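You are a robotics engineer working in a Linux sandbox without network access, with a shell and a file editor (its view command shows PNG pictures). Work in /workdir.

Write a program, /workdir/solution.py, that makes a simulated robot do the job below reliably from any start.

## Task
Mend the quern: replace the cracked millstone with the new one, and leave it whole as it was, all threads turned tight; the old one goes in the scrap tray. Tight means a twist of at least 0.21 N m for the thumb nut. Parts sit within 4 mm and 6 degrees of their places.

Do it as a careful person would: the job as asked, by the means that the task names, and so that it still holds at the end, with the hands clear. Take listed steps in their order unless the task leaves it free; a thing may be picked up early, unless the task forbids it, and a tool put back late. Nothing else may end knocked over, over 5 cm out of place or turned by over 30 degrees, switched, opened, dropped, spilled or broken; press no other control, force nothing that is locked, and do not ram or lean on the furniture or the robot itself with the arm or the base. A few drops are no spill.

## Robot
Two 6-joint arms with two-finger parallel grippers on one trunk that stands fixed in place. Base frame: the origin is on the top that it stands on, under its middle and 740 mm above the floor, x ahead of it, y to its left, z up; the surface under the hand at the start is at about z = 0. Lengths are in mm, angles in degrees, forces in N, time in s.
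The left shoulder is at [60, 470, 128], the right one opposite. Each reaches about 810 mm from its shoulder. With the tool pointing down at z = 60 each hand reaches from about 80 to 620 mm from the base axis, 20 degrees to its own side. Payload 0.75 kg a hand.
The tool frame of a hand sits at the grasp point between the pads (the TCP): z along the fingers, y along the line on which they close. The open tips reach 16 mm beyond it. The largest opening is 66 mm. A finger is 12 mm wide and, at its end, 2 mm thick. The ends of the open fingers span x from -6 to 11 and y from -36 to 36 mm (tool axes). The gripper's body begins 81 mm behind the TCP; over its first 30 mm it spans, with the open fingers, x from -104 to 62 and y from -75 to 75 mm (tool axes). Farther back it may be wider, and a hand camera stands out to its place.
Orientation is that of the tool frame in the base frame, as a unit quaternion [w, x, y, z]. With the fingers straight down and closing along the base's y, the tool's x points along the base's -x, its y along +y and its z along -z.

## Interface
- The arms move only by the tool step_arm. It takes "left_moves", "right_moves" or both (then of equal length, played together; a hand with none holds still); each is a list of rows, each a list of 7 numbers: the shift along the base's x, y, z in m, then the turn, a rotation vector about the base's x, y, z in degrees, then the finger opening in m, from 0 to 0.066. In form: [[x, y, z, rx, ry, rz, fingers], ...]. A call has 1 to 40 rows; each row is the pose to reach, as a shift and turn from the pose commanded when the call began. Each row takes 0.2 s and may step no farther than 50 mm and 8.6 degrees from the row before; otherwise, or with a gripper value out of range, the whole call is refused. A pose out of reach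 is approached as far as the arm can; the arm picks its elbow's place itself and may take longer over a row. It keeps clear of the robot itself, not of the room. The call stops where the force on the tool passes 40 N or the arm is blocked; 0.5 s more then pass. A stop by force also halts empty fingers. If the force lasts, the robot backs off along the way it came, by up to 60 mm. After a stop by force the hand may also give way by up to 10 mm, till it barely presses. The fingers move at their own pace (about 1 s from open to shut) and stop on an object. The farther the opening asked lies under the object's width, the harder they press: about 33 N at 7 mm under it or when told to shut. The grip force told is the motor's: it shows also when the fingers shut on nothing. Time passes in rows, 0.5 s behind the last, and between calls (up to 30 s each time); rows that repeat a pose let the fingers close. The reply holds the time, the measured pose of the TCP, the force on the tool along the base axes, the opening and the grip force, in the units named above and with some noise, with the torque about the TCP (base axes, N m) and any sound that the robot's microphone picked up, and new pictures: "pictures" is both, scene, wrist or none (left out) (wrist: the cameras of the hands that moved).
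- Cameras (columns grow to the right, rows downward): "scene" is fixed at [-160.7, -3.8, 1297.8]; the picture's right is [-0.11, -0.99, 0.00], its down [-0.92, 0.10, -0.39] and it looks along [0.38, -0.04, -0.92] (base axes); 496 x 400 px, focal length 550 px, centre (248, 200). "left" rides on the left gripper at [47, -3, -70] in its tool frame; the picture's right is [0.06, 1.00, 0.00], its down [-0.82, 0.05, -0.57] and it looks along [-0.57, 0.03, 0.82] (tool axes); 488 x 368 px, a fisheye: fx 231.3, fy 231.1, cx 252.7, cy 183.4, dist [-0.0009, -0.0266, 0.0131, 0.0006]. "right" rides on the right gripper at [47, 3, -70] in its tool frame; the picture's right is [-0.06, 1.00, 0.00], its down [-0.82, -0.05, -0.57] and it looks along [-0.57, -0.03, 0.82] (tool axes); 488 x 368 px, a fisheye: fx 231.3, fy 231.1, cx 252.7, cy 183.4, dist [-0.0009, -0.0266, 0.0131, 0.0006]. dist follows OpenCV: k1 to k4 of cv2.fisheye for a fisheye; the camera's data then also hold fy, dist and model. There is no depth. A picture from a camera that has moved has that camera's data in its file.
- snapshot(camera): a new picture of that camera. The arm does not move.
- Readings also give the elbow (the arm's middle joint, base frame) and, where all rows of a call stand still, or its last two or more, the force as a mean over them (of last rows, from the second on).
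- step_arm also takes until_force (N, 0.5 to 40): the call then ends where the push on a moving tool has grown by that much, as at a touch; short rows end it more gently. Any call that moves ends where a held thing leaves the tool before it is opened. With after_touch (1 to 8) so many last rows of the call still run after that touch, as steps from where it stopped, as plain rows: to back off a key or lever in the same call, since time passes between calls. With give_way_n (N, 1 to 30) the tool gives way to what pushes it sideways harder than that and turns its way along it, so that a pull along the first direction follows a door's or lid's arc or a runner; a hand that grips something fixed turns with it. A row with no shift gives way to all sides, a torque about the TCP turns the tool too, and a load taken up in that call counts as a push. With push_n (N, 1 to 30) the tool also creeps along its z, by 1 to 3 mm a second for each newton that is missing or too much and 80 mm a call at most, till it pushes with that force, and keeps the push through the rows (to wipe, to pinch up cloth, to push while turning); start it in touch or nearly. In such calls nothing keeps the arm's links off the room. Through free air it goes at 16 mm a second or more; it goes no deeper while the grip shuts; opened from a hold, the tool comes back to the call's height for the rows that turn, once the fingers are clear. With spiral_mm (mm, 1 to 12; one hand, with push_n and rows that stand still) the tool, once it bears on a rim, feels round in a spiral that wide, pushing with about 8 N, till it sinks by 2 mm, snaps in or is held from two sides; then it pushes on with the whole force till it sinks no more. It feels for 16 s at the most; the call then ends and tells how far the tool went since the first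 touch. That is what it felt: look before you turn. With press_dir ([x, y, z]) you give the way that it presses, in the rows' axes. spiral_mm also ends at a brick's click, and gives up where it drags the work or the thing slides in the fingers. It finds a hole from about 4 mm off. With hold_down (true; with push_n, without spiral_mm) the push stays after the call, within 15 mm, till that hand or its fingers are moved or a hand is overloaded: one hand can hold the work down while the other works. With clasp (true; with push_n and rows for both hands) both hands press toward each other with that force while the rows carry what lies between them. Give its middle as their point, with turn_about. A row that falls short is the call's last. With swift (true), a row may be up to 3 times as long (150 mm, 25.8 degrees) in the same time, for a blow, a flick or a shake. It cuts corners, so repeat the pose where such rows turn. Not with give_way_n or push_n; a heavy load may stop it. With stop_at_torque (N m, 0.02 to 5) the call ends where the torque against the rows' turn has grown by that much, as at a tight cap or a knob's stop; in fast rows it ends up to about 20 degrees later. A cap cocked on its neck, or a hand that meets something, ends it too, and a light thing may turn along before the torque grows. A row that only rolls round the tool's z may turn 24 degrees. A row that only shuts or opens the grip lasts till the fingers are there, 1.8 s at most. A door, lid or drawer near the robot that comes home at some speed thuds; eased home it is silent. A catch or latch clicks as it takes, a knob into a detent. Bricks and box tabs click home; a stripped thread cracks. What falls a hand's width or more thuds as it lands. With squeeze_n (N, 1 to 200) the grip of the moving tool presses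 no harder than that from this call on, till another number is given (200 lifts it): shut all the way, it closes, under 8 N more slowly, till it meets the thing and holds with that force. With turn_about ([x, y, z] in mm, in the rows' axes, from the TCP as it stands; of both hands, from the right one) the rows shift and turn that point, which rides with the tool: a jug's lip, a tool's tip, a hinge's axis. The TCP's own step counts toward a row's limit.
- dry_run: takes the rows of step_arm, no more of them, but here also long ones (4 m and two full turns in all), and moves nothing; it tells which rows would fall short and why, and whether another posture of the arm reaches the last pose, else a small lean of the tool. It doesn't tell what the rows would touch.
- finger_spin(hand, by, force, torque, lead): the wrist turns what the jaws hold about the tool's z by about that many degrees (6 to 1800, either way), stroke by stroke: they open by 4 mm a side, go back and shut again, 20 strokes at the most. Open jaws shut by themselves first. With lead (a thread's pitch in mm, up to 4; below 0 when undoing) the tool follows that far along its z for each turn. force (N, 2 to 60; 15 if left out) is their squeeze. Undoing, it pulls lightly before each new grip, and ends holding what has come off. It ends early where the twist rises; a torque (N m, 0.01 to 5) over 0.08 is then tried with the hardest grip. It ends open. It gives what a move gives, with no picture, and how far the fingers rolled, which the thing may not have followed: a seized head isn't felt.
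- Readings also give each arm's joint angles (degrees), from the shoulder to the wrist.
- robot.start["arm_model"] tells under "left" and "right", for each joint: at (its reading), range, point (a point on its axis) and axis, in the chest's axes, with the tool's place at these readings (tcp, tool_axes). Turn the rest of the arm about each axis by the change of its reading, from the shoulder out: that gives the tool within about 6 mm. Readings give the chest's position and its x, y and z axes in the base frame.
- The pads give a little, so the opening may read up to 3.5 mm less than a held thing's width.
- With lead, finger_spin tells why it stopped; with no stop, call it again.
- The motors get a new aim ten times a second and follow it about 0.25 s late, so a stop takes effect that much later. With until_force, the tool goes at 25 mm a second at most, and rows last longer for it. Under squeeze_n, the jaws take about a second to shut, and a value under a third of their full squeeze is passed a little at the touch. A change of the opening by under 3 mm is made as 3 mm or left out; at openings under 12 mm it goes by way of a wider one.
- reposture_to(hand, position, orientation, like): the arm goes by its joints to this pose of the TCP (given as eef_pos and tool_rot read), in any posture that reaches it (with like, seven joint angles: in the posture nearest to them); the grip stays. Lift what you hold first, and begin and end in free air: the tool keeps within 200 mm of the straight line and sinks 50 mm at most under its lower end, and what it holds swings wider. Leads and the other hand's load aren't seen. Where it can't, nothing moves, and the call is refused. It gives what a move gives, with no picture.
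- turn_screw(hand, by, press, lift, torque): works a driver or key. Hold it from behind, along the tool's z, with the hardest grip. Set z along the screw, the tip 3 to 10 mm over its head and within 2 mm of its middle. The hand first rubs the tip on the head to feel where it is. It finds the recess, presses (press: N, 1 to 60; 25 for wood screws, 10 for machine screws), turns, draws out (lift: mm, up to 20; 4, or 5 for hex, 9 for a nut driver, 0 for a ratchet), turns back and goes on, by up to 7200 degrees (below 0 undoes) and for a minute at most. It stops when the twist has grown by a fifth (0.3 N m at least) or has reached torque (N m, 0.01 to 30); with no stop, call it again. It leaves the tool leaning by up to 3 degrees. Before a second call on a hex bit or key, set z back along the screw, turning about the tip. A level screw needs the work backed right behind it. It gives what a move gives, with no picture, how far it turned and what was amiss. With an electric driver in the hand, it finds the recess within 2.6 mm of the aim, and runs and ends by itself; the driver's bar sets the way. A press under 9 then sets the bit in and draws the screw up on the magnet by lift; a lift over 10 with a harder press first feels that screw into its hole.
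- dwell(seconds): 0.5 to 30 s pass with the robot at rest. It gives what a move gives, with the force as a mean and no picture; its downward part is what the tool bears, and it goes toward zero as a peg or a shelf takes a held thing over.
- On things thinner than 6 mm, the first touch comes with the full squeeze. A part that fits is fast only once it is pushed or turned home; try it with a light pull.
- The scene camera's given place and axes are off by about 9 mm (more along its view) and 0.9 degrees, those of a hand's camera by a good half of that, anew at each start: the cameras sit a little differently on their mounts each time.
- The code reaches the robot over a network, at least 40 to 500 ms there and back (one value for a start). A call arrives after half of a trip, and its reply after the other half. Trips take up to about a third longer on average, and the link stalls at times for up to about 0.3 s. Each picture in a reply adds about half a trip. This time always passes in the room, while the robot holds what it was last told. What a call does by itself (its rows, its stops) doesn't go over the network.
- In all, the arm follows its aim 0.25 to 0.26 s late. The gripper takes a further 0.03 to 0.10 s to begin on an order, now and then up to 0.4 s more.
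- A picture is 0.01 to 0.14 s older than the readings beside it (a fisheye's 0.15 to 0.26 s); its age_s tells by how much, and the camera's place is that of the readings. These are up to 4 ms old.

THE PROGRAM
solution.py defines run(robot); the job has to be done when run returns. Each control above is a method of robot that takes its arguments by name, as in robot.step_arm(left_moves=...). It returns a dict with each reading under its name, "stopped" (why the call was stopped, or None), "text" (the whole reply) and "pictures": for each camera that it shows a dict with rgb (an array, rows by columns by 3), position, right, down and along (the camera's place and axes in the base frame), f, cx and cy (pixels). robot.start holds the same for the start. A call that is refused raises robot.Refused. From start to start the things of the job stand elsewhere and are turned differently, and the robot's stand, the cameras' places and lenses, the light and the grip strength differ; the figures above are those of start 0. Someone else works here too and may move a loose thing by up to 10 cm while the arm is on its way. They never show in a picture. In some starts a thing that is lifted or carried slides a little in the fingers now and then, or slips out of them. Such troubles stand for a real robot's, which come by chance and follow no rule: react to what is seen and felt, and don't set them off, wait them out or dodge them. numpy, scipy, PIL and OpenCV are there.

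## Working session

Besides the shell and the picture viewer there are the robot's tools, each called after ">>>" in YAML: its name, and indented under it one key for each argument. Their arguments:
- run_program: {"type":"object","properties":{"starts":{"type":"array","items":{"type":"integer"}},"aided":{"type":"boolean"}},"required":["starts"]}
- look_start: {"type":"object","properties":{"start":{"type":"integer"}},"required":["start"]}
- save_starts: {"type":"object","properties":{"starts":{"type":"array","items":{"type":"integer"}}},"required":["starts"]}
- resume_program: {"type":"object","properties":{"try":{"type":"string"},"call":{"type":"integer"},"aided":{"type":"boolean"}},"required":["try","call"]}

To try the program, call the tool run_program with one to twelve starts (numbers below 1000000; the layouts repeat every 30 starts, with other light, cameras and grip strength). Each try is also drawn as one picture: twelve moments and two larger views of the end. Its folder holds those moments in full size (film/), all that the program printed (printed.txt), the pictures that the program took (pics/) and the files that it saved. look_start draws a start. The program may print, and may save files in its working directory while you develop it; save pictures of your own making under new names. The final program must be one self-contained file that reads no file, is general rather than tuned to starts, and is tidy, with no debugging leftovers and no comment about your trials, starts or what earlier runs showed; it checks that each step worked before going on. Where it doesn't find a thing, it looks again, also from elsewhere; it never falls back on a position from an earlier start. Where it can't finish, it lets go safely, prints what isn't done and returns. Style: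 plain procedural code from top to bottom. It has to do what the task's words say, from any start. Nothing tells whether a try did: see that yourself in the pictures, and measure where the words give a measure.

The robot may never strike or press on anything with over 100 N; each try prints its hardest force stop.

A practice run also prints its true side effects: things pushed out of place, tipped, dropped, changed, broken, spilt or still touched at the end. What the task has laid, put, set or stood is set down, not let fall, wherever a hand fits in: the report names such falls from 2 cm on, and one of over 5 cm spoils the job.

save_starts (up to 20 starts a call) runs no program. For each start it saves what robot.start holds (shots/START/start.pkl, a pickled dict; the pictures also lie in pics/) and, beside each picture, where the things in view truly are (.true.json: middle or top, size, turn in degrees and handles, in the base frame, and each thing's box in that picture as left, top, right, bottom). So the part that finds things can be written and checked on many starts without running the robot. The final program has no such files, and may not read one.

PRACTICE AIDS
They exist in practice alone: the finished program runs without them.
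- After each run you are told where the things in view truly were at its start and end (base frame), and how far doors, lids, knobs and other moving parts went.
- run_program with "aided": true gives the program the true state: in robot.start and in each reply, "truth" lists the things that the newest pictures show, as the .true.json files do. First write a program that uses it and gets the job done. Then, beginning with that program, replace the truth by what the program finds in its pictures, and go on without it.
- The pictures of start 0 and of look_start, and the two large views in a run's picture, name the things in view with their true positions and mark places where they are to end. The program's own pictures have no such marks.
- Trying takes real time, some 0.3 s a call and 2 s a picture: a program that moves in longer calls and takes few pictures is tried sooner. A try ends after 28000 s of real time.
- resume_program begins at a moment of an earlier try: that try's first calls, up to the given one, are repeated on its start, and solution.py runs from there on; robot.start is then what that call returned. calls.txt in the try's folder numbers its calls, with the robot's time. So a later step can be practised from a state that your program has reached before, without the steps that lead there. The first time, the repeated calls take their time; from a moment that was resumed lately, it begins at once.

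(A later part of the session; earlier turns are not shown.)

```bash
cd /workdir; cat src/f_parts.py
```

```text
# ---------------------------------------------------------------- the parts

def make_part(name, solids, marks, tints, period, **handling):
    """marks: points that show its colour; tints: means and spreads of log red/green and log blue/green.

    It is held at the height anchor on its axis by the tool's point pad, across its width, and then hangs
    so far below the TCP. Going onto the spindle, it may catch and should rest so high over its seat."""
    return SimpleNamespace(name=name, solids=solids, marks=np.array(marks, float), tints=np.array(tints),
                           period=period, at=None, mounted=False, **handling)


def stacked(*layers):
    """The solids of parts that sit on one axis, each at its height."""
    return [(*solid[:-2], solid[-2] + z, solid[-1] + z) for solids, z in layers for solid in solids]


def make_parts():
    red, face = [(1.25, -0.6, 0.4, 0.7), (0.55, -0.08, 0.22, 0.15)], circle(0, 0, 34, 23, 12)[0]
    bar = np.array([(-70, 0, 14), (-63, 9, 14), (-63, -9, 14), (-55, 0, 14), (-30, 0, 7), (30, 0, 7), (48, 0, 7)])
    stone = dict(anchor=37, pad=(3, 0, 6), width=26, hang=48, squeeze=200, spare=15, wobble=4,
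                 seat=STONE_SEAT, catch=SPINDLE_TOP - STONE_SEAT, rest=0)
    S.base = make_part("quern base", BASE, circle(0, 0, 72, 26, 12)[0], [(0.6, -0.9, 0.3, 0.5)], 90)
    S.old = make_part("cracked millstone", STONE, face, [(0.2, -0.65, 0.2, 0.3)], 120, **stone)
    S.new = make_part("new millstone", STONE, face, [(-0.02, 0.0, 0.12, 0.15)], 120, **stone)
    S.crank = make_part("crank", CRANK, bar, red, 360, anchor=18.5, pad=(2.5, 0, 0), width=30, hang=26, squeeze=200,
                        spare=10, wobble=2, seat=CRANK_SEAT, catch=8, rest=0)
    S.nut = make_part("thumb nut", NUT, circle(0, 0, 9.5, 12.5, 8)[0], [(0.28, -1.4, 0.2, 0.7)], 15,
                      anchor=20, pad=(0.8, 0, 0), width=30, hang=21, squeeze=20, spare=0, wobble=0.6,
                      seat=NUT_SEAT, catch=SPINDLE_TOP - NUT_SEAT, rest=8.3)
    S.tray = make_part("scrap tray", TRAY, circle(0, 0, 54, 4, 12)[0], [(0.02, -0.1, 0.12, 0.15)], 90, wobble=0.3)
    whole = stacked((BASE, 0), (STONE, STONE_SEAT), (CRANK, CRANK_SEAT), (NUT, NUT_SEAT))
    S.whole = make_part("quern", whole, bar + [0, 0, CRANK_SEAT], red, 360)
    S.parts = [S.base, S.old, S.new, S.crank, S.nut, S.tray]


def screens(part):
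    """The other parts, which may hide some of this one."""
    return [(p.solids, p.at) for p in S.parts if p is not part and p is not S.tray and p.at is not None]


def track_quern(view, anywhere=True):
    """Follows the quern, which slides easily, with all that sits on it. Tells whether it was seen."""
    T, sure = refine([view], BASE, S.base.at, [4, 4, 2, 0.2, 0.2, 3], screens(S.base))
    log("quern seen %.2f" % sure, show(T))
    if sure < 0.55 and anywhere:
        guesses = around(view, S.base, S.base.at[:3, 3], 100)
        T, sure = max((T, sure), search(view, S.base, guesses, [8, 8, 2, 0.2, 0.2, 8]), key=lambda fit: fit[1])
    if sure < 0.4:
        return False
    T = pose(T[:3, 3], (0, 0, yaw_of(S.base.at) + wrap(yaw_of(T) - yaw_of(S.base.at), 90)))
    for part in S.parts:
        if part.mounted:
            part.at = T @ inv(S.base.at) @ part.at
    S.base.at = T
    return True


def observe(view, part, spread, radius=0.0, guesses=()):
    """Updates a part's pose from a view; if need be, it tries the guesses and searches that far round."""
    best = refine([view], part.solids, part.at, spread, screens(part))
    if best[1] < 0.65:
        fits = [best] + [refine([view], part.solids, T, spread, screens(part)) for T in guesses]
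        fits = [(T, share * min(1, 0.5 + 2.5 * painted(view, part, T))) for T, share in fits]
        if not part.mounted:
            guesses = [part.at, *guesses] + (around(view, part, part.at[:3, 3], radius) if radius else [])
            fits.append(search(view, part, guesses, spread, screens(part)))
        best = max(fits, key=lambda fit: fit[1])
    log(part.name, "seen %.2f" % best[1], show(best[0]), "change", gap(best[0], part.at))
    if best[1] > 0.45:
        part.at = best[0]
    return best[1] > 0.45


def turn_stone(view, stone):
    """Finds how a stone is turned, from its three feed holes and its square."""
    def score(T):
        P, found, normals, weight = pairs = match(view, STONE[2:], T, 3, screens(stone) + [(STONE[:2], T)])
        return np.sum(weight * np.exp(-(misfit(view.lens, inv(view.at) @ T, pairs) / 1.5) ** 2) - 0.3)

    best = max((stone.at @ spin(angle) for angle in range(0, 360, 4)), key=score)
    fits = [refine([view], STONE, best @ spin(angle), [1, 1, 1, 1, 1, 5], screens(stone), reaches=(4, 3, 2, 2))[0]
            for angle in (0, 120, 240)]
    log("stone turn", [(round(yaw_of(T)), round(score(T), 1)) for T in fits])
    stone.at = max(fits, key=score)


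def overview():
    """A view from the scene camera, with the hands out of the way."""
    for arm in S.arms.values():
        withdraw(arm)
    return photo()


def bare_board(view):
    """A 4 mm grid of points at the board's height, and at which of them the scene camera sees the blue board."""
    x, y = np.meshgrid(np.arange(0.0, 600, 4), np.arange(-460.0, 460, 4), indexing="ij")
    P = np.stack([x, y, 0 * x + BOARD_Z], -1)
    pixels = project(view.lens, put(inv(view.at), P))
    colour = cv2.remap(cv2.GaussianBlur(view.rgb, (0, 0), 1), np.float32(pixels), None, cv2.INTER_LINEAR)
    blue = np.log((colour[..., 2] + 4) / (colour[..., 0] + 4))
    ring = abs(np.linalg.norm(P - S.base.at[:3, 3], axis=2) - 125) < 10
    bare = blue > np.percentile(blue[ring], 70) - 0.2
    bare &= colour[..., 2] > 0.6 * np.median(colour[ring & bare, 2])
    bare = cv2.morphologyEx(np.uint8(bare), cv2.MORPH_CLOSE, np.ones((2, 2)))
    _, labels, stats, middles = cv2.connectedComponentsWithStats(bare)
    return P, bare * ((stats[:, cv2.CC_STAT_AREA] > 300) & (middles[:, 1] > 20))[labels]


def spot(view, part):
    """Finds a loose part on or near the board in the scene camera's view."""
    P, bare = bare_board(view)
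    rim = cv2.convexHull(np.float32(P[bare > 0, :2]))

    def on_board(T, margin=80):
        return cv2.pointPolygonTest(rim, T[:2, 3].tolist(), True) > -margin

    guesses = [T for T in around(view, part, np.array([260, 0, BOARD_Z]), 450) if on_board(T, 110)]
    T, sure = search(view, part, guesses, [30, 30, 0.1, 0.1, 0.1, 10], allowed=on_board)
    log(part.name, "spotted %.2f" % sure, show(T))
    if sure > 0.35:
        part.at = T
    return sure > 0.35


def free_places(view, arm):
    """A free place on the board for the crank and one for the nut, within the arm's reach."""
    P, bare = bare_board(view)
    room = 4 * cv2.distanceTransform(np.pad(bare, 1), cv2.DIST_L2, 5)[1:-1, 1:-1]
    distance = np.linalg.norm(P - S.base.at[:3, 3], axis=2)
    reach = np.linalg.norm(P[..., :2] - arm.points[0][:2], axis=2)
    cost = (0.02 * distance + 0.5 * (175 - distance).clip(0) + (reach - 500).clip(0) + (200 - reach).clip(0)
            + (P[..., 0] - 440).clip(0) + (100 - P[..., 0]).clip(0))
    options = []
    for yaw in np.arange(0, 180, 15):
        along = spin(yaw)[:2, 0] / 4
        fit = np.min([np.roll(room, np.round(k * along).astype(int), (0, 1)) - margin
                      for k, margin in ((-65, 20), (-30, 15), (0, 28), (30, 15), (65, 20))], 0).clip(None, 25) - cost
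        for index in np.argsort(-fit, None)[:200:20]:
            crank = pose(P.reshape(-1, 3)[index], (0, 0, yaw))
            local = put(inv(crank), P)
            beside = np.hypot((abs(local[..., 0]) - 65).clip(0), local[..., 1]) - 20
            nut = (np.minimum(room, beside) - 20).clip(None, 25) - cost
            options.append((min(fit.flat[index], nut.max()) + 0.1 * (fit.flat[index] + nut.max()), crank,
                            pose(P.reshape(-1, 3)[nut.argmax()])))
    return max(options, key=lambda option: option[0])[1:]
```

```bash
cd /workdir; cat src/g_hands.py
```

```text
# ---------------------------------------------------------------- choosing a hold

def hold_of(part, turn, lean=0.0):
    """The tool's pose in the part's frame when it holds the part."""
    return up(part.anchor) @ spin(turn) @ pose(turn=(0, -lean, 0)) @ DOWN @ pose(-np.array(part.pad, float))


def clearance(T, part):
    """The least distance between the open hand at T and the things that stand round a part."""
    body = [(x, y, -81) for x in np.linspace(-104, 62, 12) for y in np.linspace(-75, 75, 11)]
    fingers = (np.array(FINGER_HULL, float) + [0, JAWS / 2, 0])[3:]
    P, least = put(T, np.vstack([body, CAMERA_HULL, fingers, fingers * [1, -1, 1]])), 99.0
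    for solids, place in screens(part):
        x, y, z = put(inv(place), P).T
        for kind, *size in solids:
            if kind in ("box", "slot"):
                aside = np.hypot(x - x.clip(*size[:2]), y - y.clip(*size[2:4]))
            else:
                aside = np.hypot(x - size[0], y - size[1]) - size[2] if len(size) == 5 else np.hypot(x, y) - size[1]
            least = min(least, np.hypot(aside.clip(0), (z - size[-1]).clip(0)).min())
    return least


def over_spindle(at):
    """How far a part at this pose has to rise to be clear of the spindle."""
    return max(0.0, S.base.at[2, 3] + SPINDLE_TOP - at[2, 3]) if apart(at, S.base.at) < 20 else 0.0


def awkwardness(arm, part, hold, places):
    """How ill a hold suits the places of a part; infinite if the arm does not reach them with some to spare."""
    wrist = 0.0
    for at in places[::-1]:
        outward = spin(heading(arm, at))[:3, 0] * part.spare
        for T in (pose(outward) @ up(max(25, over_spindle(at) + 16)) @ at @ hold, at @ hold):
            q = joints_for(arm, T)
            if q is None:
                return np.inf
            wrist = max(wrist, abs(q[5]))
    room = min(clearance(at @ hold, part) for at in places)
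    return 10 * max(0, 20 - room) + 0.1 * wrist + 2 * max(0, wrist - 140)


def choose_hold(arm, part, goal):
    """The most upright hold in which the arm can take the part from where it is to the goal."""
    turns = (0, 180) if part is S.crank else range(0, 360, 15)
    for lean in range(0, 40, 4):
        options = [(hold_of(part, turn, side * lean), 30 * (side < 0) + 20 * (part is S.crank and turn > 0))
                   for turn in turns for side in ((1, -1) if lean else (1,))]
        costs = [awkwardness(arm, part, hold, [part.at, goal]) + extra for hold, extra in options]
        if min(costs) < np.inf:
            return options[np.argmin(costs)][0]
    raise Stuck(f"the {arm.name} arm cannot carry the {part.name} to its place")


def swung(arm, part, place):
    """The part's pose at a place if the arm only swings it there."""
    return pose(place[:3, 3], (0, 0, yaw_of(part.at) + heading(arm, place) - heading(arm, part.at)))


def best_turn(arm, place, angles):
    """The place, turned by that one of the angles which suits the held part best."""
    return min((place @ spin(angle) for angle in angles), key=lambda at: awkwardness(arm, arm.load, inv(arm.held), [at]))


# ---------------------------------------------------------------- picking and placing

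def holds(arm, part):
    return part.width - 4 < arm.width < part.width + 2


def height_of(part):
    """How far a part stands above its seat on the quern."""
    return part.at[2, 3] - S.base.at[2, 3] - part.seat


def look_at(arm, part, radius=0.0):
    """Updates a part's pose, and the quern's if the part sits on it, from the hand's camera."""
    view = photo(arm)
    if part.mounted:
        if not track_quern(view):
            return False
        part.at = pose((*S.base.at[:2, 3], part.at[2, 3]), (0, 0, yaw_of(part.at)))
        return observe(view, part, [0.7, 0.7, 3, 0.3, 0.3, 4], guesses=[up(z) @ part.at for z in (-8, -4, 4, 8)])
    seen = observe(view, part, [15, 15, 3, part.wobble, part.wobble, 15], radius)
    if seen and part is S.new and radius:
        turn_stone(view, part)
    return seen


def find_again(part):
    """Looks for a lost part with the scene camera."""
    for _ in range(3):
        view = overview()
        if track_quern(view) if part.mounted else spot(view, part):
            return
    raise Stuck(f"the {part.name} was not found")


def close_in(arm, part, hold):
    """Brings the open fingers round the part by sight. Tells whether they got there."""
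    for _ in range(4):
        settle(arm, part.at @ hold, 0.9, 1.3, 5)
        if not look_at(arm, part):
            return False
        error = gap(part.at @ hold, arm.at)
        if np.hypot(*error[:2]) < 1.4 and abs(error[2]) < 2 and np.linalg.norm(error[3:]) < 2.5:
            return True
        if np.linalg.norm(error) > 10:
            break
    return False


def take(arm, part):
    arm.load, arm.held, part.mounted = part, inv(arm.at) @ part.at, False


def pick(arm, part, place):
    """Finds the part with the hand's camera and grips it in a way that suits the goal which place() gives."""
    for _ in range(6):
        arm.fingers, expected = JAWS, part.at
        travel(arm, leaned(arm, up(45 if part.mounted else 85) @ part.at @ choose_hold(arm, part, place())))
        if not look_at(arm, part, 120):
            find_again(part)
            continue
        if apart(part.at, expected) > 25:
            continue
        hold, expected = choose_hold(arm, part, place()), part.at
        if np.linalg.norm(gap(part.at @ hold, arm.at)[3:]) > 25:
            glide(arm, leaned(arm, up(45 if part.mounted else 85) @ part.at @ hold))
        glide(arm, up(25) @ part.at @ hold, 15)
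        if not look_at(arm, part, 10) or np.linalg.norm(gap(part.at, expected)) > 15:
            continue
        glide(arm, part.at @ hold, 8)
        if close_in(arm, part, hold):
            grip(arm, 0, part.squeeze)
            if holds(arm, part):
                return take(arm, part)
            grip(arm, JAWS)
        glide(arm, leaned(arm, up(40) @ arm.at), 15)
    raise Stuck(f"the {part.name} could not be gripped")


def check_load(arm, view=None):
    """Makes sure that the hand still holds its part and, from a view, finds how it sits in the fingers."""
    part = arm.load
    if not holds(arm, part):
        arm.load = None
        raise Slipped(part.name)
    if view is None:
        return
    about = arm.at @ pose((0, 0, 10))
    slid = [up(-drop) @ about @ pose(turn=(0, tip, 0)) @ inv(about) @ part.at for drop in (0, 4, 8) for tip in (0, -7, 7)]
    if observe(view, part, [2, 2, 2, part.wobble, part.wobble, 3], guesses=slid):
        arm.held = inv(arm.at) @ part.at


def lift(arm, height=20.0):
    """Raises the held part straight up, step by step, till it is clear of its support."""
    start, height = arm.at, max(height, over_spindle(arm.load.at) + 8)
    for _ in range(16):
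        risen = arm.at[2, 3] - start[2, 3]
        if risen > height:
            return check_load(arm, photo(arm))
        glide(arm, leaned(arm, up(min(risen + (10 if risen < 3 else 20), height + 6)) @ start), 6)
        check_load(arm)
    raise Stuck(f"the {arm.load.name} does not lift")


def lower(arm, goal, depth):
    """Lowers the held part to the goal, and that far past it. Tells whether it came to bear on something."""
    T, free, lag, eased = goal @ inv(arm.held), None, 0.0, lead(arm)
    for _ in range(40):
        above = arm.at[2, 3] - T[2, 3]
        if above < -depth:
            break
        stride = np.clip(0.7 * (above - 5), 3, 20)
        glide(arm, up(above - stride) @ T, max(4, stride / 3))
        check_load(arm)
        sunk = above - (arm.at[2, 3] - T[2, 3])
        lag = lag + stride - sunk if sunk < 0.4 * stride else 0.0
        if lag > 7 or free is not None and arm.force[2] > free + 6.5:
            send(arm, [arm.q] * 2, offset=eased)
            return True
        if not lag:
            free, eased = arm.force[2] if free is None else (free + arm.force[2]) / 2, lead(arm)
    return False


def release(arm):
    """Opens the fingers and takes them up off the part."""
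    arm.load = None
    grip(arm, JAWS)
    glide(arm, leaned(arm, up(45) @ arm.at), 15)


def set_down(arm, goal):
    """Stands the held part on a level place. Tells whether it did; if something is in the way, it keeps it."""
    part = arm.load
    travel(arm, up(30) @ goal @ inv(arm.held))
    check_load(arm, photo(arm))
    for _ in range(2):
        lower(arm, goal, 15)
        check_load(arm, photo(arm))
        if part.at[2, 3] < goal[2, 3] + 8:
            release(arm)
            return look_at(arm, part, 40)
    lift(arm, 30)
    return False


# ---------------------------------------------------------------- onto the spindle

def seat_of(part):
    """Where a part belongs on the quern as that stands now."""
    if part is S.crank:
        turn = wrap(yaw_of(S.new.at) - yaw_of(S.base.at), 90)
        return pose((*S.new.at[:2, 3], S.base.at[2, 3] + CRANK_SEAT), (0, 0, yaw_of(S.base.at) + turn))
    return S.base.at @ up(part.seat) @ spin(yaw_of(part.at) - yaw_of(S.base.at) if part is S.nut else 0)


def regard(arm):
    """Finds from one picture how the held part sits in the fingers and where the quern stands."""
    view = photo(arm)
    check_load(arm, view)
    seen = track_quern(view, arm.load is not S.new or apart(S.new.at, S.base.at) > 40)
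    if seen and arm.load is S.crank:
        observe(view, S.new, [0.7, 0.7, 0.3, 0.3, 0.3, 0.5])
    return seen


def survey_seat(arm):
    """Looks past the held part at the quern, then brings the part over the spindle."""
    part = arm.load
    for _ in range(4):
        T, expected = up(SPINDLE_TOP - part.seat + 14) @ seat_of(part) @ inv(arm.held), S.base.at
        if part is S.nut:
            T = aim(arm, T[:3, 3])
        aside = T[:3, 0] * [-70, -70, 0] * (part is S.new)
        travel(arm, leaned(arm, pose(aside) @ T))
        if not regard(arm):
            track_quern(overview())
        elif apart(S.base.at, expected) < 15:
            return glide(arm, up(SPINDLE_TOP - part.seat + 14) @ seat_of(part) @ inv(arm.held), 15)
    raise Stuck("the quern was not found")


def hover(arm, height, across):
    """Holds the part that high over its seat, in line with the spindle, by sight."""
    part = arm.load
    for _ in range(4):
        settle(arm, up(height) @ seat_of(part) @ inv(arm.held), across, 2.0, 6)
        regard(arm)
        error = gap(up(height) @ seat_of(part), part.at)
        log("hover", error)
        if np.hypot(*error[:2]) < 1.5 * across and np.linalg.norm(error[3:]) < 1.5:
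            return


def feel(arm):
    """Lets the robot feel for the fit with a small spiral, pressing straight down."""
    send(arm, [arm.q] * 2, push_n=5, spiral_mm=3, press_dir=[0, 0, -1])
    check_load(arm)


def slip_on(arm):
    """Slips the held part down the spindle till it rests. Tells whether it got there."""
    part = arm.load
    tip, passed = SPINDLE_TOP - part.seat, (part.catch + max(part.rest, part.catch - 10)) / 2
    if part.catch < tip - 5:
        hover(arm, tip + 6, 1.0)
        lower(arm, up(part.catch + 8) @ seat_of(part), 0)
    hover(arm, part.catch + 6, 0.6)
    for attempt in range(3):
        bears = lower(arm, up(part.catch) @ seat_of(part), 12)
        if not bears:
            lower(arm, up(part.rest) @ seat_of(part), 12)
        regard(arm)
        log("slip_on", attempt, bears, height_of(part)); tr("millstone", "quern crank", "thumb nut", "quern base")
        if height_of(part) < part.rest + 3.2:
            return True
        if height_of(part) > passed and attempt < 2:
            feel(arm)
    return False


def mount(arm):
    """Puts the held part on the spindle. Tells whether it sits there; if it does not fit, the hand keeps it."""
    part = arm.load
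    survey_seat(arm)
    if part is S.nut:
        align_command(arm)
        roll(arm, STROKE - rolled(arm))
    if not slip_on(arm):
        lift(arm, 5)
        return False
    arm.load, part.mounted = None, True
    if part is S.nut:
        roll(arm, -STROKE - rolled(arm), 12, stop_at_torque=SEATED)
        grip(arm, NUT_JAWS)
    else:
        release(arm)
    part.at = up(part.rest) @ seat_of(part) if part is not S.new else pose(seat_of(part)[:3, 3], (0, 0, yaw_of(part.at)))
    part.mounted = look_at(arm, part) and abs(height_of(part) - part.rest) < 4
    return part.mounted


# ---------------------------------------------------------------- the thread

def nut_hold(arm):
    """The hold on the mounted nut with the wrist as it stands."""
    return inv(S.nut.at) @ pose(S.nut.at[:3, 3]) @ hold_of(S.nut, yaw_of(arm.at) + 180)


def grip_nut(arm, wrist, squeeze):
    """Rolls the open hand to that wrist angle and grips the nut on the spindle."""
    arm.fingers = NUT_JAWS
    for _ in range(6):
        above = up(25) @ S.nut.at @ nut_hold(arm)
        if apart(arm.at, above) > 6:
            travel(arm, aim(arm, above[:3, 3]))
            align_command(arm)
            if not look_at(arm, S.nut):
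                find_again(S.nut)
            continue
        if abs(wrist - rolled(arm)) > 5:
            roll(arm, wrist - rolled(arm))
        if close_in(arm, S.nut, nut_hold(arm)):
            grip(arm, 0, squeeze)
            if holds(arm, S.nut):
                return
            grip(arm, NUT_JAWS)
        glide(arm, up(25) @ arm.at, 15)
        if not look_at(arm, S.nut):
            find_again(S.nut)
    raise Stuck("the thumb nut could not be gripped")


def unscrew(arm):
    """Undoes the nut stroke by stroke till a light pull takes it off the thread. The hand keeps it."""
    for _ in range(14):
        grip_nut(arm, -STROKE, S.nut.squeeze)
        height, held = height_of(S.nut), inv(arm.at) @ S.nut.at
        roll(arm, STROKE - rolled(arm))
        log("stroke from", height); tr("thumb nut", "quern base")
        if height > S.nut.rest - 2 and holds(arm, S.nut):
            here = arm.at
            glide(arm, up(10) @ here, 4)
            if arm.at[2, 3] - here[2, 3] > 1.5:
                S.nut.at = arm.at @ held
                return take(arm, S.nut)
            glide(arm, here, 8)
        grip(arm, NUT_JAWS)
    raise Stuck("the thumb nut does not come off")


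def pull_tight(arm):
    """Turns the seated nut on by small steps. Tells whether it has borne the full twist."""
    for _ in range(20):
        if not holds(arm, S.nut) or rolled(arm) < -STROKE - 6:
            break
        if arm.twist > TIGHT:
            return True
        roll(arm, -1.5)
    return False


def screw_down(arm):
    """Turns the nut down stroke by stroke, and tight."""
    for _ in range(16):
        seated = height_of(S.nut) < 1.2
        grip_nut(arm, STROKE / 2 if seated else STROKE, 200 if height_of(S.nut) < 3.5 else S.nut.squeeze)
        height = height_of(S.nut)
        if height > S.nut.rest - 1:
            glide(arm, up(-3) @ arm.at, 4)
        stopped = roll(arm, -STROKE - rolled(arm), 5 if height < 3.2 else 20, stop_at_torque=SEATED)["stopped"]
        tight = stopped and height < 3.2 and pull_tight(arm)
        log("stroke from", height, stopped, tight, arm.twist); tr("thumb nut", "quern base")
        grip(arm, NUT_JAWS)
        if stopped:
            glide(arm, up(22) @ arm.at, 15)
            align_command(arm)
            if look_at(arm, S.nut) and tight and height_of(S.nut) < 2:
                return
    raise Stuck("the thumb nut does not go tight")
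```

```bash
cd /workdir; cat src/h_job.py; cat hx.py ed.py sm.py
```

```text
# ---------------------------------------------------------------- the job

def prepare(robot):
    """Calibrates the arms and finds the quern, the new stone and the tray."""
    S.robot, S.scene_fix = robot, np.eye(4)
    make_parts()
    S.arms = {hand: make_arm(hand, robot.start) for hand in HANDS}
    for arm in S.arms.values():
        withdraw(arm)
        align_command(arm)
    calibrate()
    for part in (S.old, S.crank, S.nut):
        part.at, part.mounted = S.base.at @ up(part.seat), True
    find_again(S.new)
    find_again(S.tray)


def nearest_arm(part):
    return min(S.arms.values(), key=lambda arm: apart(pose(arm.points[0]), part.at))


def work_with(arm):
    for other in S.arms.values():
        if other is not arm:
            withdraw(other)


def fetch_fallen(arm, part):
    """Finds a part that has left the fingers: on the spindle, or loose."""
    print(f"The {part.name} slipped out of the fingers; looking for it.")
    grip(arm, JAWS)
    fell, part.mounted = part.at, over_spindle(part.at) > 0 or apart(part.at, S.base.at) < 20
    glide(arm, leaned(arm, up(30) @ arm.at), 15)
    if part.mounted:
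        part.at = pose(put(S.base.at, (0, 0, part.seat + part.rest)), (0, 0, yaw_of(fell)))
        part.mounted = look_at(arm, part)
    if not part.mounted:
        part.at = pose((*fell[:2, 3], BOARD_Z), (0, 0, yaw_of(fell)))
        if not look_at(arm, part, 120):
            find_again(part)


def shift(arm, part, place, deliver):
    """Takes a part to the goal that place() gives and deliver() reaches; fetches it again if that fails."""
    work_with(arm)
    for _ in range(6):
        try:
            if arm.load is None:
                pick(arm, part, place)
                lift(arm)
            elif over_spindle(part.at) > 0:
                lift(arm)
            if deliver(arm):
                return
            if arm.load is None:
                fetch_fallen(arm, part)
        except Slipped:
            fetch_fallen(arm, part)
    raise Stuck(f"the {part.name} could not be put in its place")


def park(arm, part, place):
    """Lays the crank or the nut aside on the board."""
    def deliver(arm):
        nonlocal place
        if set_down(arm, best_turn(arm, place, range(0, 360, 180 if part is S.crank else 15))):
            return True
        place = free_places(overview(), arm)[part is S.nut]
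        return False

    def goal():
        near = swung(arm, part, place)
        return near if part is S.nut else place @ spin(180 * (abs(wrap(yaw_of(near) - yaw_of(place))) > 90))

    shift(arm, part, goal, deliver)


def in_tray():
    x, y, z = put(inv(S.tray.at), S.old.at[:3, 3])
    return max(abs(x), abs(y)) < 24 and z < 12 and tilt_of(S.old.at) < 10


def scrap(arm):
    """Looks past the held stone for the tray and stands the stone in it."""
    for _ in range(4):
        T, expected = up(75) @ swung(arm, S.old, S.tray.at) @ inv(arm.held), S.tray.at
        travel(arm, leaned(arm, pose(T[:3, 0] * [-85, -85, 0]) @ T))
        view = photo(arm)
        check_load(arm, view)
        if not observe(view, S.tray, [15, 15, 2, 0.3, 0.3, 15], 120):
            find_again(S.tray)
        elif apart(S.tray.at, expected) < 30:
            break
    if not set_down(arm, best_turn(arm, S.tray.at @ up(4), range(0, 360, 15))):
        return False
    return look_at(arm, S.tray, 120) and in_tray()


def take_off_nut():
    arm = nearest_arm(S.base)
    S.crank_place, nut_place = free_places(overview(), arm)
    unscrew(arm)
    park(arm, S.nut, nut_place)


def take_off_crank():
    park(nearest_arm(S.base), S.crank, S.crank_place)


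def scrap_old_stone():
    arm = nearest_arm(S.tray)
    shift(arm, S.old, lambda: swung(arm, S.old, S.tray.at @ up(4)), scrap)


def fit_new_stone():
    shift(nearest_arm(S.new), S.new, lambda: seat_of(S.new), mount)


def fit_crank():
    shift(nearest_arm(S.base), S.crank, lambda: seat_of(S.crank), mount)


def fit_nut():
    arm = nearest_arm(S.base)
    shift(arm, S.nut, lambda: swung(arm, S.nut, seat_of(S.nut)), mount)
    screw_down(arm)


def let_go():
    """Sets down whatever a hand still holds and takes both hands clear."""
    for arm in S.arms.values():
        try:
            if arm.load is not None:
                lower(arm, pose((*arm.load.at[:2, 3], BOARD_Z), (0, 0, yaw_of(arm.load.at))), 20)
        except (Stuck, Slipped, S.robot.Refused):
            print(f"The {arm.name} hand could not set its load down.")
        arm.load = None
        grip(arm, JAWS)
        withdraw(arm)


STEPS = [("take off the thumb nut", take_off_nut), ("take off the crank", take_off_crank),
         ("put the cracked stone in the scrap tray", scrap_old_stone), ("fit the new stone", fit_new_stone),
         ("fit the crank", fit_crank), ("fit and tighten the thumb nut", fit_nut)]


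def run(robot):
    done = 0
    try:
        prepare(robot)
        for _, action in STEPS:
            action()
            done += 1
        print("The quern is mended.")
    except (Stuck, robot.Refused) as trouble:
        print(f"Stopped: {trouble}. Not done: " + "; ".join(name for name, _ in STEPS[done:]) + ".")
    let_go()
"""dev harness: logging proxy, checkpoints, truth comparison"""
import sys, pickle, time, copy, os
sys.path.insert(0, '/workdir')
import numpy as np
import core
from core import *
np.set_printoptions(precision=1, suppress=True, linewidth=200)
class Proxy:
    def __init__(s, robot):
        s.r = robot; s.start = robot.start; s.Refused = robot.Refused; s.n = 0; s.log = []; s.T = {}; s.f = open('log.txt', 'w'); s.last = robot.start; s.t0 = time.time(); s.cpu = time.process_time()
        s.note(robot.start)
    def note(s, r):
        for t in r.get('truth') or []: s.T[t['name']] = t
    def __getattr__(s, name):
        def f(**kw):
            r = getattr(s.r, name)(**kw); s.n += 1; s.note(r)
            if 'time' in r: s.last = r
            s.log.append((s.n, name, kw, dict(r)))
            h = 'left' if 'left_moves' in kw or kw.get('hand') == 'left' else 'right' if 'right_moves' in kw or kw.get('hand') == 'right' else None
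            line = f"{s.n} {name} t={r.get('time')} " + ' '.join(f'{k}={v}' for k, v in kw.items() if not k.endswith('_moves') and k not in ('pictures', 'position', 'orientation'))
            if h:
                a = copy.copy(S.arms[h]); read_arm(a, r)
                line += f" {h[0]} rows={len(kw.get(h+'_moves', []))} at={a.at[:3,3]} tilt={gap(a.at, spin(yaw_of(a.at)+180)@DOWN)[3:5]} j7={a.q[5]:.1f} F={r[h+'_wrist_force']} T={r[h+'_torque']} w={r[h+'_grip_width']}/{r[h+'_grip_force']}"
            if r.get('stopped'): line += ' STOPPED ' + r['stopped']
            for l in r['text'].split('\n'):
                k = l.split(':')[0]
                if not (k.startswith(('time', 'stops so far', 'chest', 'left_', 'right_', 'taken', 'stopped')) or 'joints allow' in k): line += ' # ' + l
            print(line, file=s.f, flush=True)
            return r
        return f
def log(*a):
    print('   ', *a, file=S.robot.f, flush=True)
def say(*a):
    print(*a); log(*a)
def tr(*names):
    for n in names:
        t = S.robot.T.get(n)
        if t: log('truth', n, t['centre'], 'yaw', t['yaw'], 'tilt', t['tilt'])
def save(name):
    d = {k: v for k, v in S.__dict__.items() if k != 'robot'}
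    pickle.dump((S.robot.n, d), open(f'ck_{name}.pkl', 'wb')); say('CHECKPOINT', name, S.robot.n)
def load(robot, path):
    n, d = pickle.load(open('/workdir/runs/' + path, 'rb')); S.__dict__.update(d); S.robot = Proxy(robot); S.robot.n = n
def finish():
    pickle.dump((S.robot.start, S.robot.log), open('log.pkl', 'wb'))
    say('calls', S.robot.n, 'real', round(time.time() - S.robot.t0), 'cpu', round(time.process_time() - S.robot.cpu))
def show(T): return f"{T[:3,3]} yaw {yaw_of(T):.1f} tilt {tilt_of(T):.1f}"
def draw(view, items, scale=3):
    im = cv2.resize(view.rgb[:, :, ::-1].copy(), None, fx=scale, fy=scale, interpolation=cv2.INTER_CUBIC).clip(0,255)
    im = (255*(im/255.)**0.7).astype(np.uint8)
    m=cv2.resize(view.clear,None,fx=scale,fy=scale,interpolation=cv2.INTER_NEAREST)
    cv2.drawContours(im,cv2.findContours(m,cv2.RETR_LIST,cv2.CHAIN_APPROX_NONE)[0],-1,(255,0,255),1)
    for px, col in items:
        for x, y in px:
            if abs(x) < 2000 and abs(y) < 2000: cv2.circle(im, (int(round((x+.5)*scale-.5)), int(round((y+.5)*scale-.5))), 1, col, -1)
    return im
core.log = log; core.show = show; core.say = say; core.tr = tr; core.save = save
VIEWS = []
_photo = core.photo
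def photo(arm=None):
    v = _photo(arm); v.n = S.robot.n; v.state = {p.name: (None if p.at is None else p.at.copy(), p.mounted) for p in S.parts}; v.tool = None if arm is None else arm.at.copy()
    VIEWS.append(v); return v
core.photo = photo
_finish = finish
def finish():
    pickle.dump([copy.copy(v) for v in VIEWS], open('views.pkl', 'wb')); _finish()

def reload_parts():
    old = {p.name: p for p in S.parts}; make_parts()
    for p in S.parts: p.at, p.mounted = old[p.name].at, old[p.name].mounted
    for a in S.arms.values():
        if a.load is not None: a.load = [p for p in S.parts if p.name == a.load.name][0]
_observe = core.observe
def observe(view, part, *a, **k):
    r = _observe(view, part, *a, **k); view.after = {p.name: (None if p.at is None else p.at.copy(), p.mounted) for p in S.parts}; return r
core.observe = observe

ALL = ('quern base', 'millstone', 'cracked millstone', 'quern crank', 'thumb nut', 'scrap tray')
def devrun(robot, ck=None, first=0, before=None):
    try:
        if ck:
            load(robot, ck); reload_parts()
            if before: before()
        else:
            prepare(Proxy(robot)); log([(a.offsets, a.mount[:3, 3]) for a in S.arms.values()], show(S.base.at)); tr(*ALL); save('0')
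        for k, (name, action) in enumerate(STEPS):
            if k >= first:
                action(); tr(*ALL); save(str(k + 1))
        say('mended')
        let_go()
    finally:
        finish()
def sub(f,a,b,n=1):
    f='/workdir/src/'+f+'.py'
    s=open(f).read(); assert s.count(a)>=1,(f,a); assert n==0 or s.count(a)==n,(f,a,s.count(a)); open(f,'w').write(s.replace(a,b))
def cut(f,a,b,new):
    f='/workdir/src/'+f+'.py'
    s=open(f).read(); i=s.index(a); j=s.index(b,i) if b else len(s); open(f,'w').write(s[:i]+new+s[j:])
"""sm.py runs... : compact summary"""
import sys,re,glob
for run in sys.argv[1:]:
  for d in sorted(glob.glob('/workdir/runs/'+run+'*')):
    try: L=open(d+'/log.txt').read().split('\n')
    except FileNotFoundError: print(d,'no log'); continue
    print('==',d.split('/')[-1]); n=0; ck=[]; low=[]; other=[]; fmax=(0,0); hov=0; t=0
    for l in L:
        m=re.match(r'(\d+) (\w+) t=([\d.]+|None)',l)
        if m:
            n=int(m[1]); t=m[3] if m[3]!='None' else t
            f=re.search(r'F=\[([^\]]*)\]',l)
            if f: fmax=max(fmax,(round(sum(float(x)**2 for x in f[1].split(','))**.5),n))
            if 'STOPPED' in l and 'torque grew' not in l: other.append(f'{n} '+l[l.index('STOPPED'):][:90])
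            if ' # ' in l and 'reposture' not in l: other.append(f'{n} '+l[l.index(' # '):][:110])
            continue
        l=l.strip()
        if l.startswith('CHECKPOINT'): ck.append(l.split()[2])
        m=re.search(r'^(.*) (seen|spotted) ([\d.]+)',l)
        if m and float(m[3])<0.5: low.append(f'{n}:{m[1].split()[-1]}:{m[3]}')
        if l.startswith('slip_on'): w=l.split(); other.append(f'{n} on{w[1]}{w[2][0]} {float(w[3]):.1f}')
        if l.startswith('stroke from') and 'True' in l: other.append(f'{n} tight {l.split()[-1]}')
        if l.startswith(('!','mended','calls')): other.append(f'{n} {l}')
    print(' ck',' '.join(ck),'t',t,'fmax',fmax); 
    if low: print(' low',' '.join(low[:25]))
    print(' ',' | '.join(other[:30]))
    p=[l for l in open(d+'/printed.txt').read().split('\n') if l and not l.startswith(('CHECK','mended','calls'))]
    if p: print('  P:',' / '.join(x.strip() for x in p[-4:])[:400])
```

```bash
cd /workdir; cat lg.sh vw.py rows.py; nproc; free -g | head -2; grep -n "stroke from\|truth thumb" runs/021_start35/log.txt | head -30; grep -n "stroke from\|truth thumb" runs/021_start10/log.txt | head -30
```

```text
#!/bin/sh
# lg.sh run from to
awk -v a=${2:-0} -v b=${3:-99999} '/^[0-9]/{n=$1} n>=a&&n<=b' /workdir/runs/$1/log.txt | grep -v '^[0-9]* dwell\|^[0-9]* snapshot' | sed 's/step_arm //; s/ t=[0-9.]* //; s/ T=\[[^,]*,[^,]*,\([^]]*\)\]/ Tz=\1/; s/squeeze_n=200//; s/  */ /g' | cut -c1-${4:-260}
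"""vw.py run n1 n2 ... : montage of views (by call number) with the outlines known AFTER the view (state of next view) """
from hx import *
import argparse
a=argparse.ArgumentParser(); a.add_argument('run'); a.add_argument('n',type=int,nargs='*'); a.add_argument('-s',type=float,default=2); a.add_argument('-c',type=int,default=2); a.add_argument('-x',type=int,nargs=4); a.add_argument('-o',action='store_true')
a=a.parse_args(); make_parts()
V=pickle.load(open(f'runs/{a.run}/views.pkl','rb'))
if not a.n: print([(v.n, v.arm.name[0] if v.arm else 's') for v in V]); sys.exit()
ims=[]
for n in a.n:
    v=min(V,key=lambda v:abs(v.n-n)); items=[]
    st=getattr(v,'after',v.state)
    for p in S.parts: p.at=st[p.name][0]
    if a.o:
        for p in S.parts:
            if p.at is not None:
                P,px,_=outline(v,p.solids,p.at,screens(p)); items.append((px[usable(v,px)],(0,255,0)))
    im=draw(v,items,a.s)
    if a.x: im=im[int(a.x[1]*a.s):int(a.x[3]*a.s),int(a.x[0]*a.s):int(a.x[2]*a.s)]
    im=im.copy(); cv2.putText(im,str(v.n),(4,16),0,0.6,(0,255,255),2); ims.append(im)
h=max(i.shape[0] for i in ims); w=max(i.shape[1] for i in ims)
ims=[cv2.copyMakeBorder(i,0,h-i.shape[0],0,w-i.shape[1],0) for i in ims]
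while len(ims)%a.c: ims.append(np.zeros_like(ims[0]))
cv2.imwrite('v/a.png',np.vstack([np.hstack(ims[i:i+a.c]) for i in range(0,len(ims),a.c)]))
from hx import *
st,L=pickle.load(open(f'runs/{sys.argv[1]}/log.pkl','rb'))
for n,name,kw,r in L:
    if n in map(int,sys.argv[2:]):
        for h in HANDS:
            if h+'_moves' in kw:
                print(n,h,r[h+'_joint angles'],r[h+'_eef_pos'],r[h+'_elbow']); print((np.array(kw[h+'_moves'])*[1000,1000,1000,1,1,1,1000])[:8,:6])
        print([l for l in r['text'].split('\n') if not l.startswith(('left_','right_','chest'))])
2
               total        used        free      shared  buff/cache   available
Mem:               3           0           3           0           0           3
83:    truth thumb nut [353.0, -44.0, 130.0] yaw -75.0 tilt 0
109:    stroke from 0.13949883892037462
110:    truth thumb nut [353.0, -44.0, 132.0] yaw -118.0 tilt 0
122:    stroke from 1.3190096720037587
123:    truth thumb nut [353.0, -44.0, 133.0] yaw -157.0 tilt 0
143:    stroke from 2.5326181454772865
144:    truth thumb nut [353.0, -44.0, 134.0] yaw 162.0 tilt 0
167:    stroke from 3.9192972901537644
168:    truth thumb nut [353.0, -44.0, 136.0] yaw 117.0 tilt 0
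183:    stroke from 5.114004579506087
184:    truth thumb nut [353.0, -44.0, 137.0] yaw 77.0 tilt 0
199:    stroke from 6.389795486741207
200:    truth thumb nut [353.0, -44.0, 138.0] yaw 35.0 tilt 0
83:    truth thumb nut [295.0, 80.0, 130.0] yaw -107.0 tilt 0
108:    stroke from 0.3180462985706072
109:    truth thumb nut [295.0, 81.0, 132.0] yaw -156.0 tilt 0
123:    stroke from 1.02432026319903
124:    truth thumb nut [295.0, 81.0, 133.0] yaw 164.0 tilt 0
138:    stroke from 2.0147425973266166
139:    truth thumb nut [295.0, 81.0, 134.0] yaw 117.0 tilt 0
154:    stroke from 3.777669370106466
155:    truth thumb nut [295.0, 81.0, 136.0] yaw 76.0 tilt 0
170:    stroke from 5.1419785208065605
171:    truth thumb nut [295.0, 81.0, 137.0] yaw 35.0 tilt 0
187:    stroke from 6.561574507423032
188:    truth thumb nut [295.0, 81.0, 138.0] yaw -5.0 tilt 0
209:    stroke from 8.152199197212383
210:    truth thumb nut [293.0, 83.0, 140.0] yaw -36.0 tilt 1
238:    truth thumb nut [369.0, 242.0, 18.0] yaw -158.0 tilt 0
298:    truth thumb nut [369.0, 242.0, 18.0] yaw -158.0 tilt 0
368:    truth thumb nut [369.0, 242.0, 18.0] yaw -158.0 tilt 0
446:    truth thumb nut [369.0, 242.0, 18.0] yaw -158.0 tilt 0
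458:    truth thumb nut [369.0, 242.0, 18.0] yaw -158.0 tilt 0
561:    truth thumb nut [369.0, 242.0, 18.0] yaw -158.0 tilt 0
573:    truth thumb nut [369.0, 242.0, 18.0] yaw -158.0 tilt 0
632:    truth thumb nut [293.0, 83.0, 139.0] yaw -32.0 tilt 0
653:    stroke from 7.731996882124633 None None 0.03
654:    truth thumb nut [293.0, 83.0, 137.0] yaw 48.0 tilt 0
667:    stroke from 6.40805370246386 None None 0.05
668:    truth thumb nut [293.0, 84.0, 136.0] yaw 95.0 tilt 0
685:    stroke from 5.145541088330944 None None 0.04
686:    truth thumb nut [293.0, 84.0, 134.0] yaw 136.0 tilt 0
700:    stroke from 4.075366105410183 None None 0.03
```

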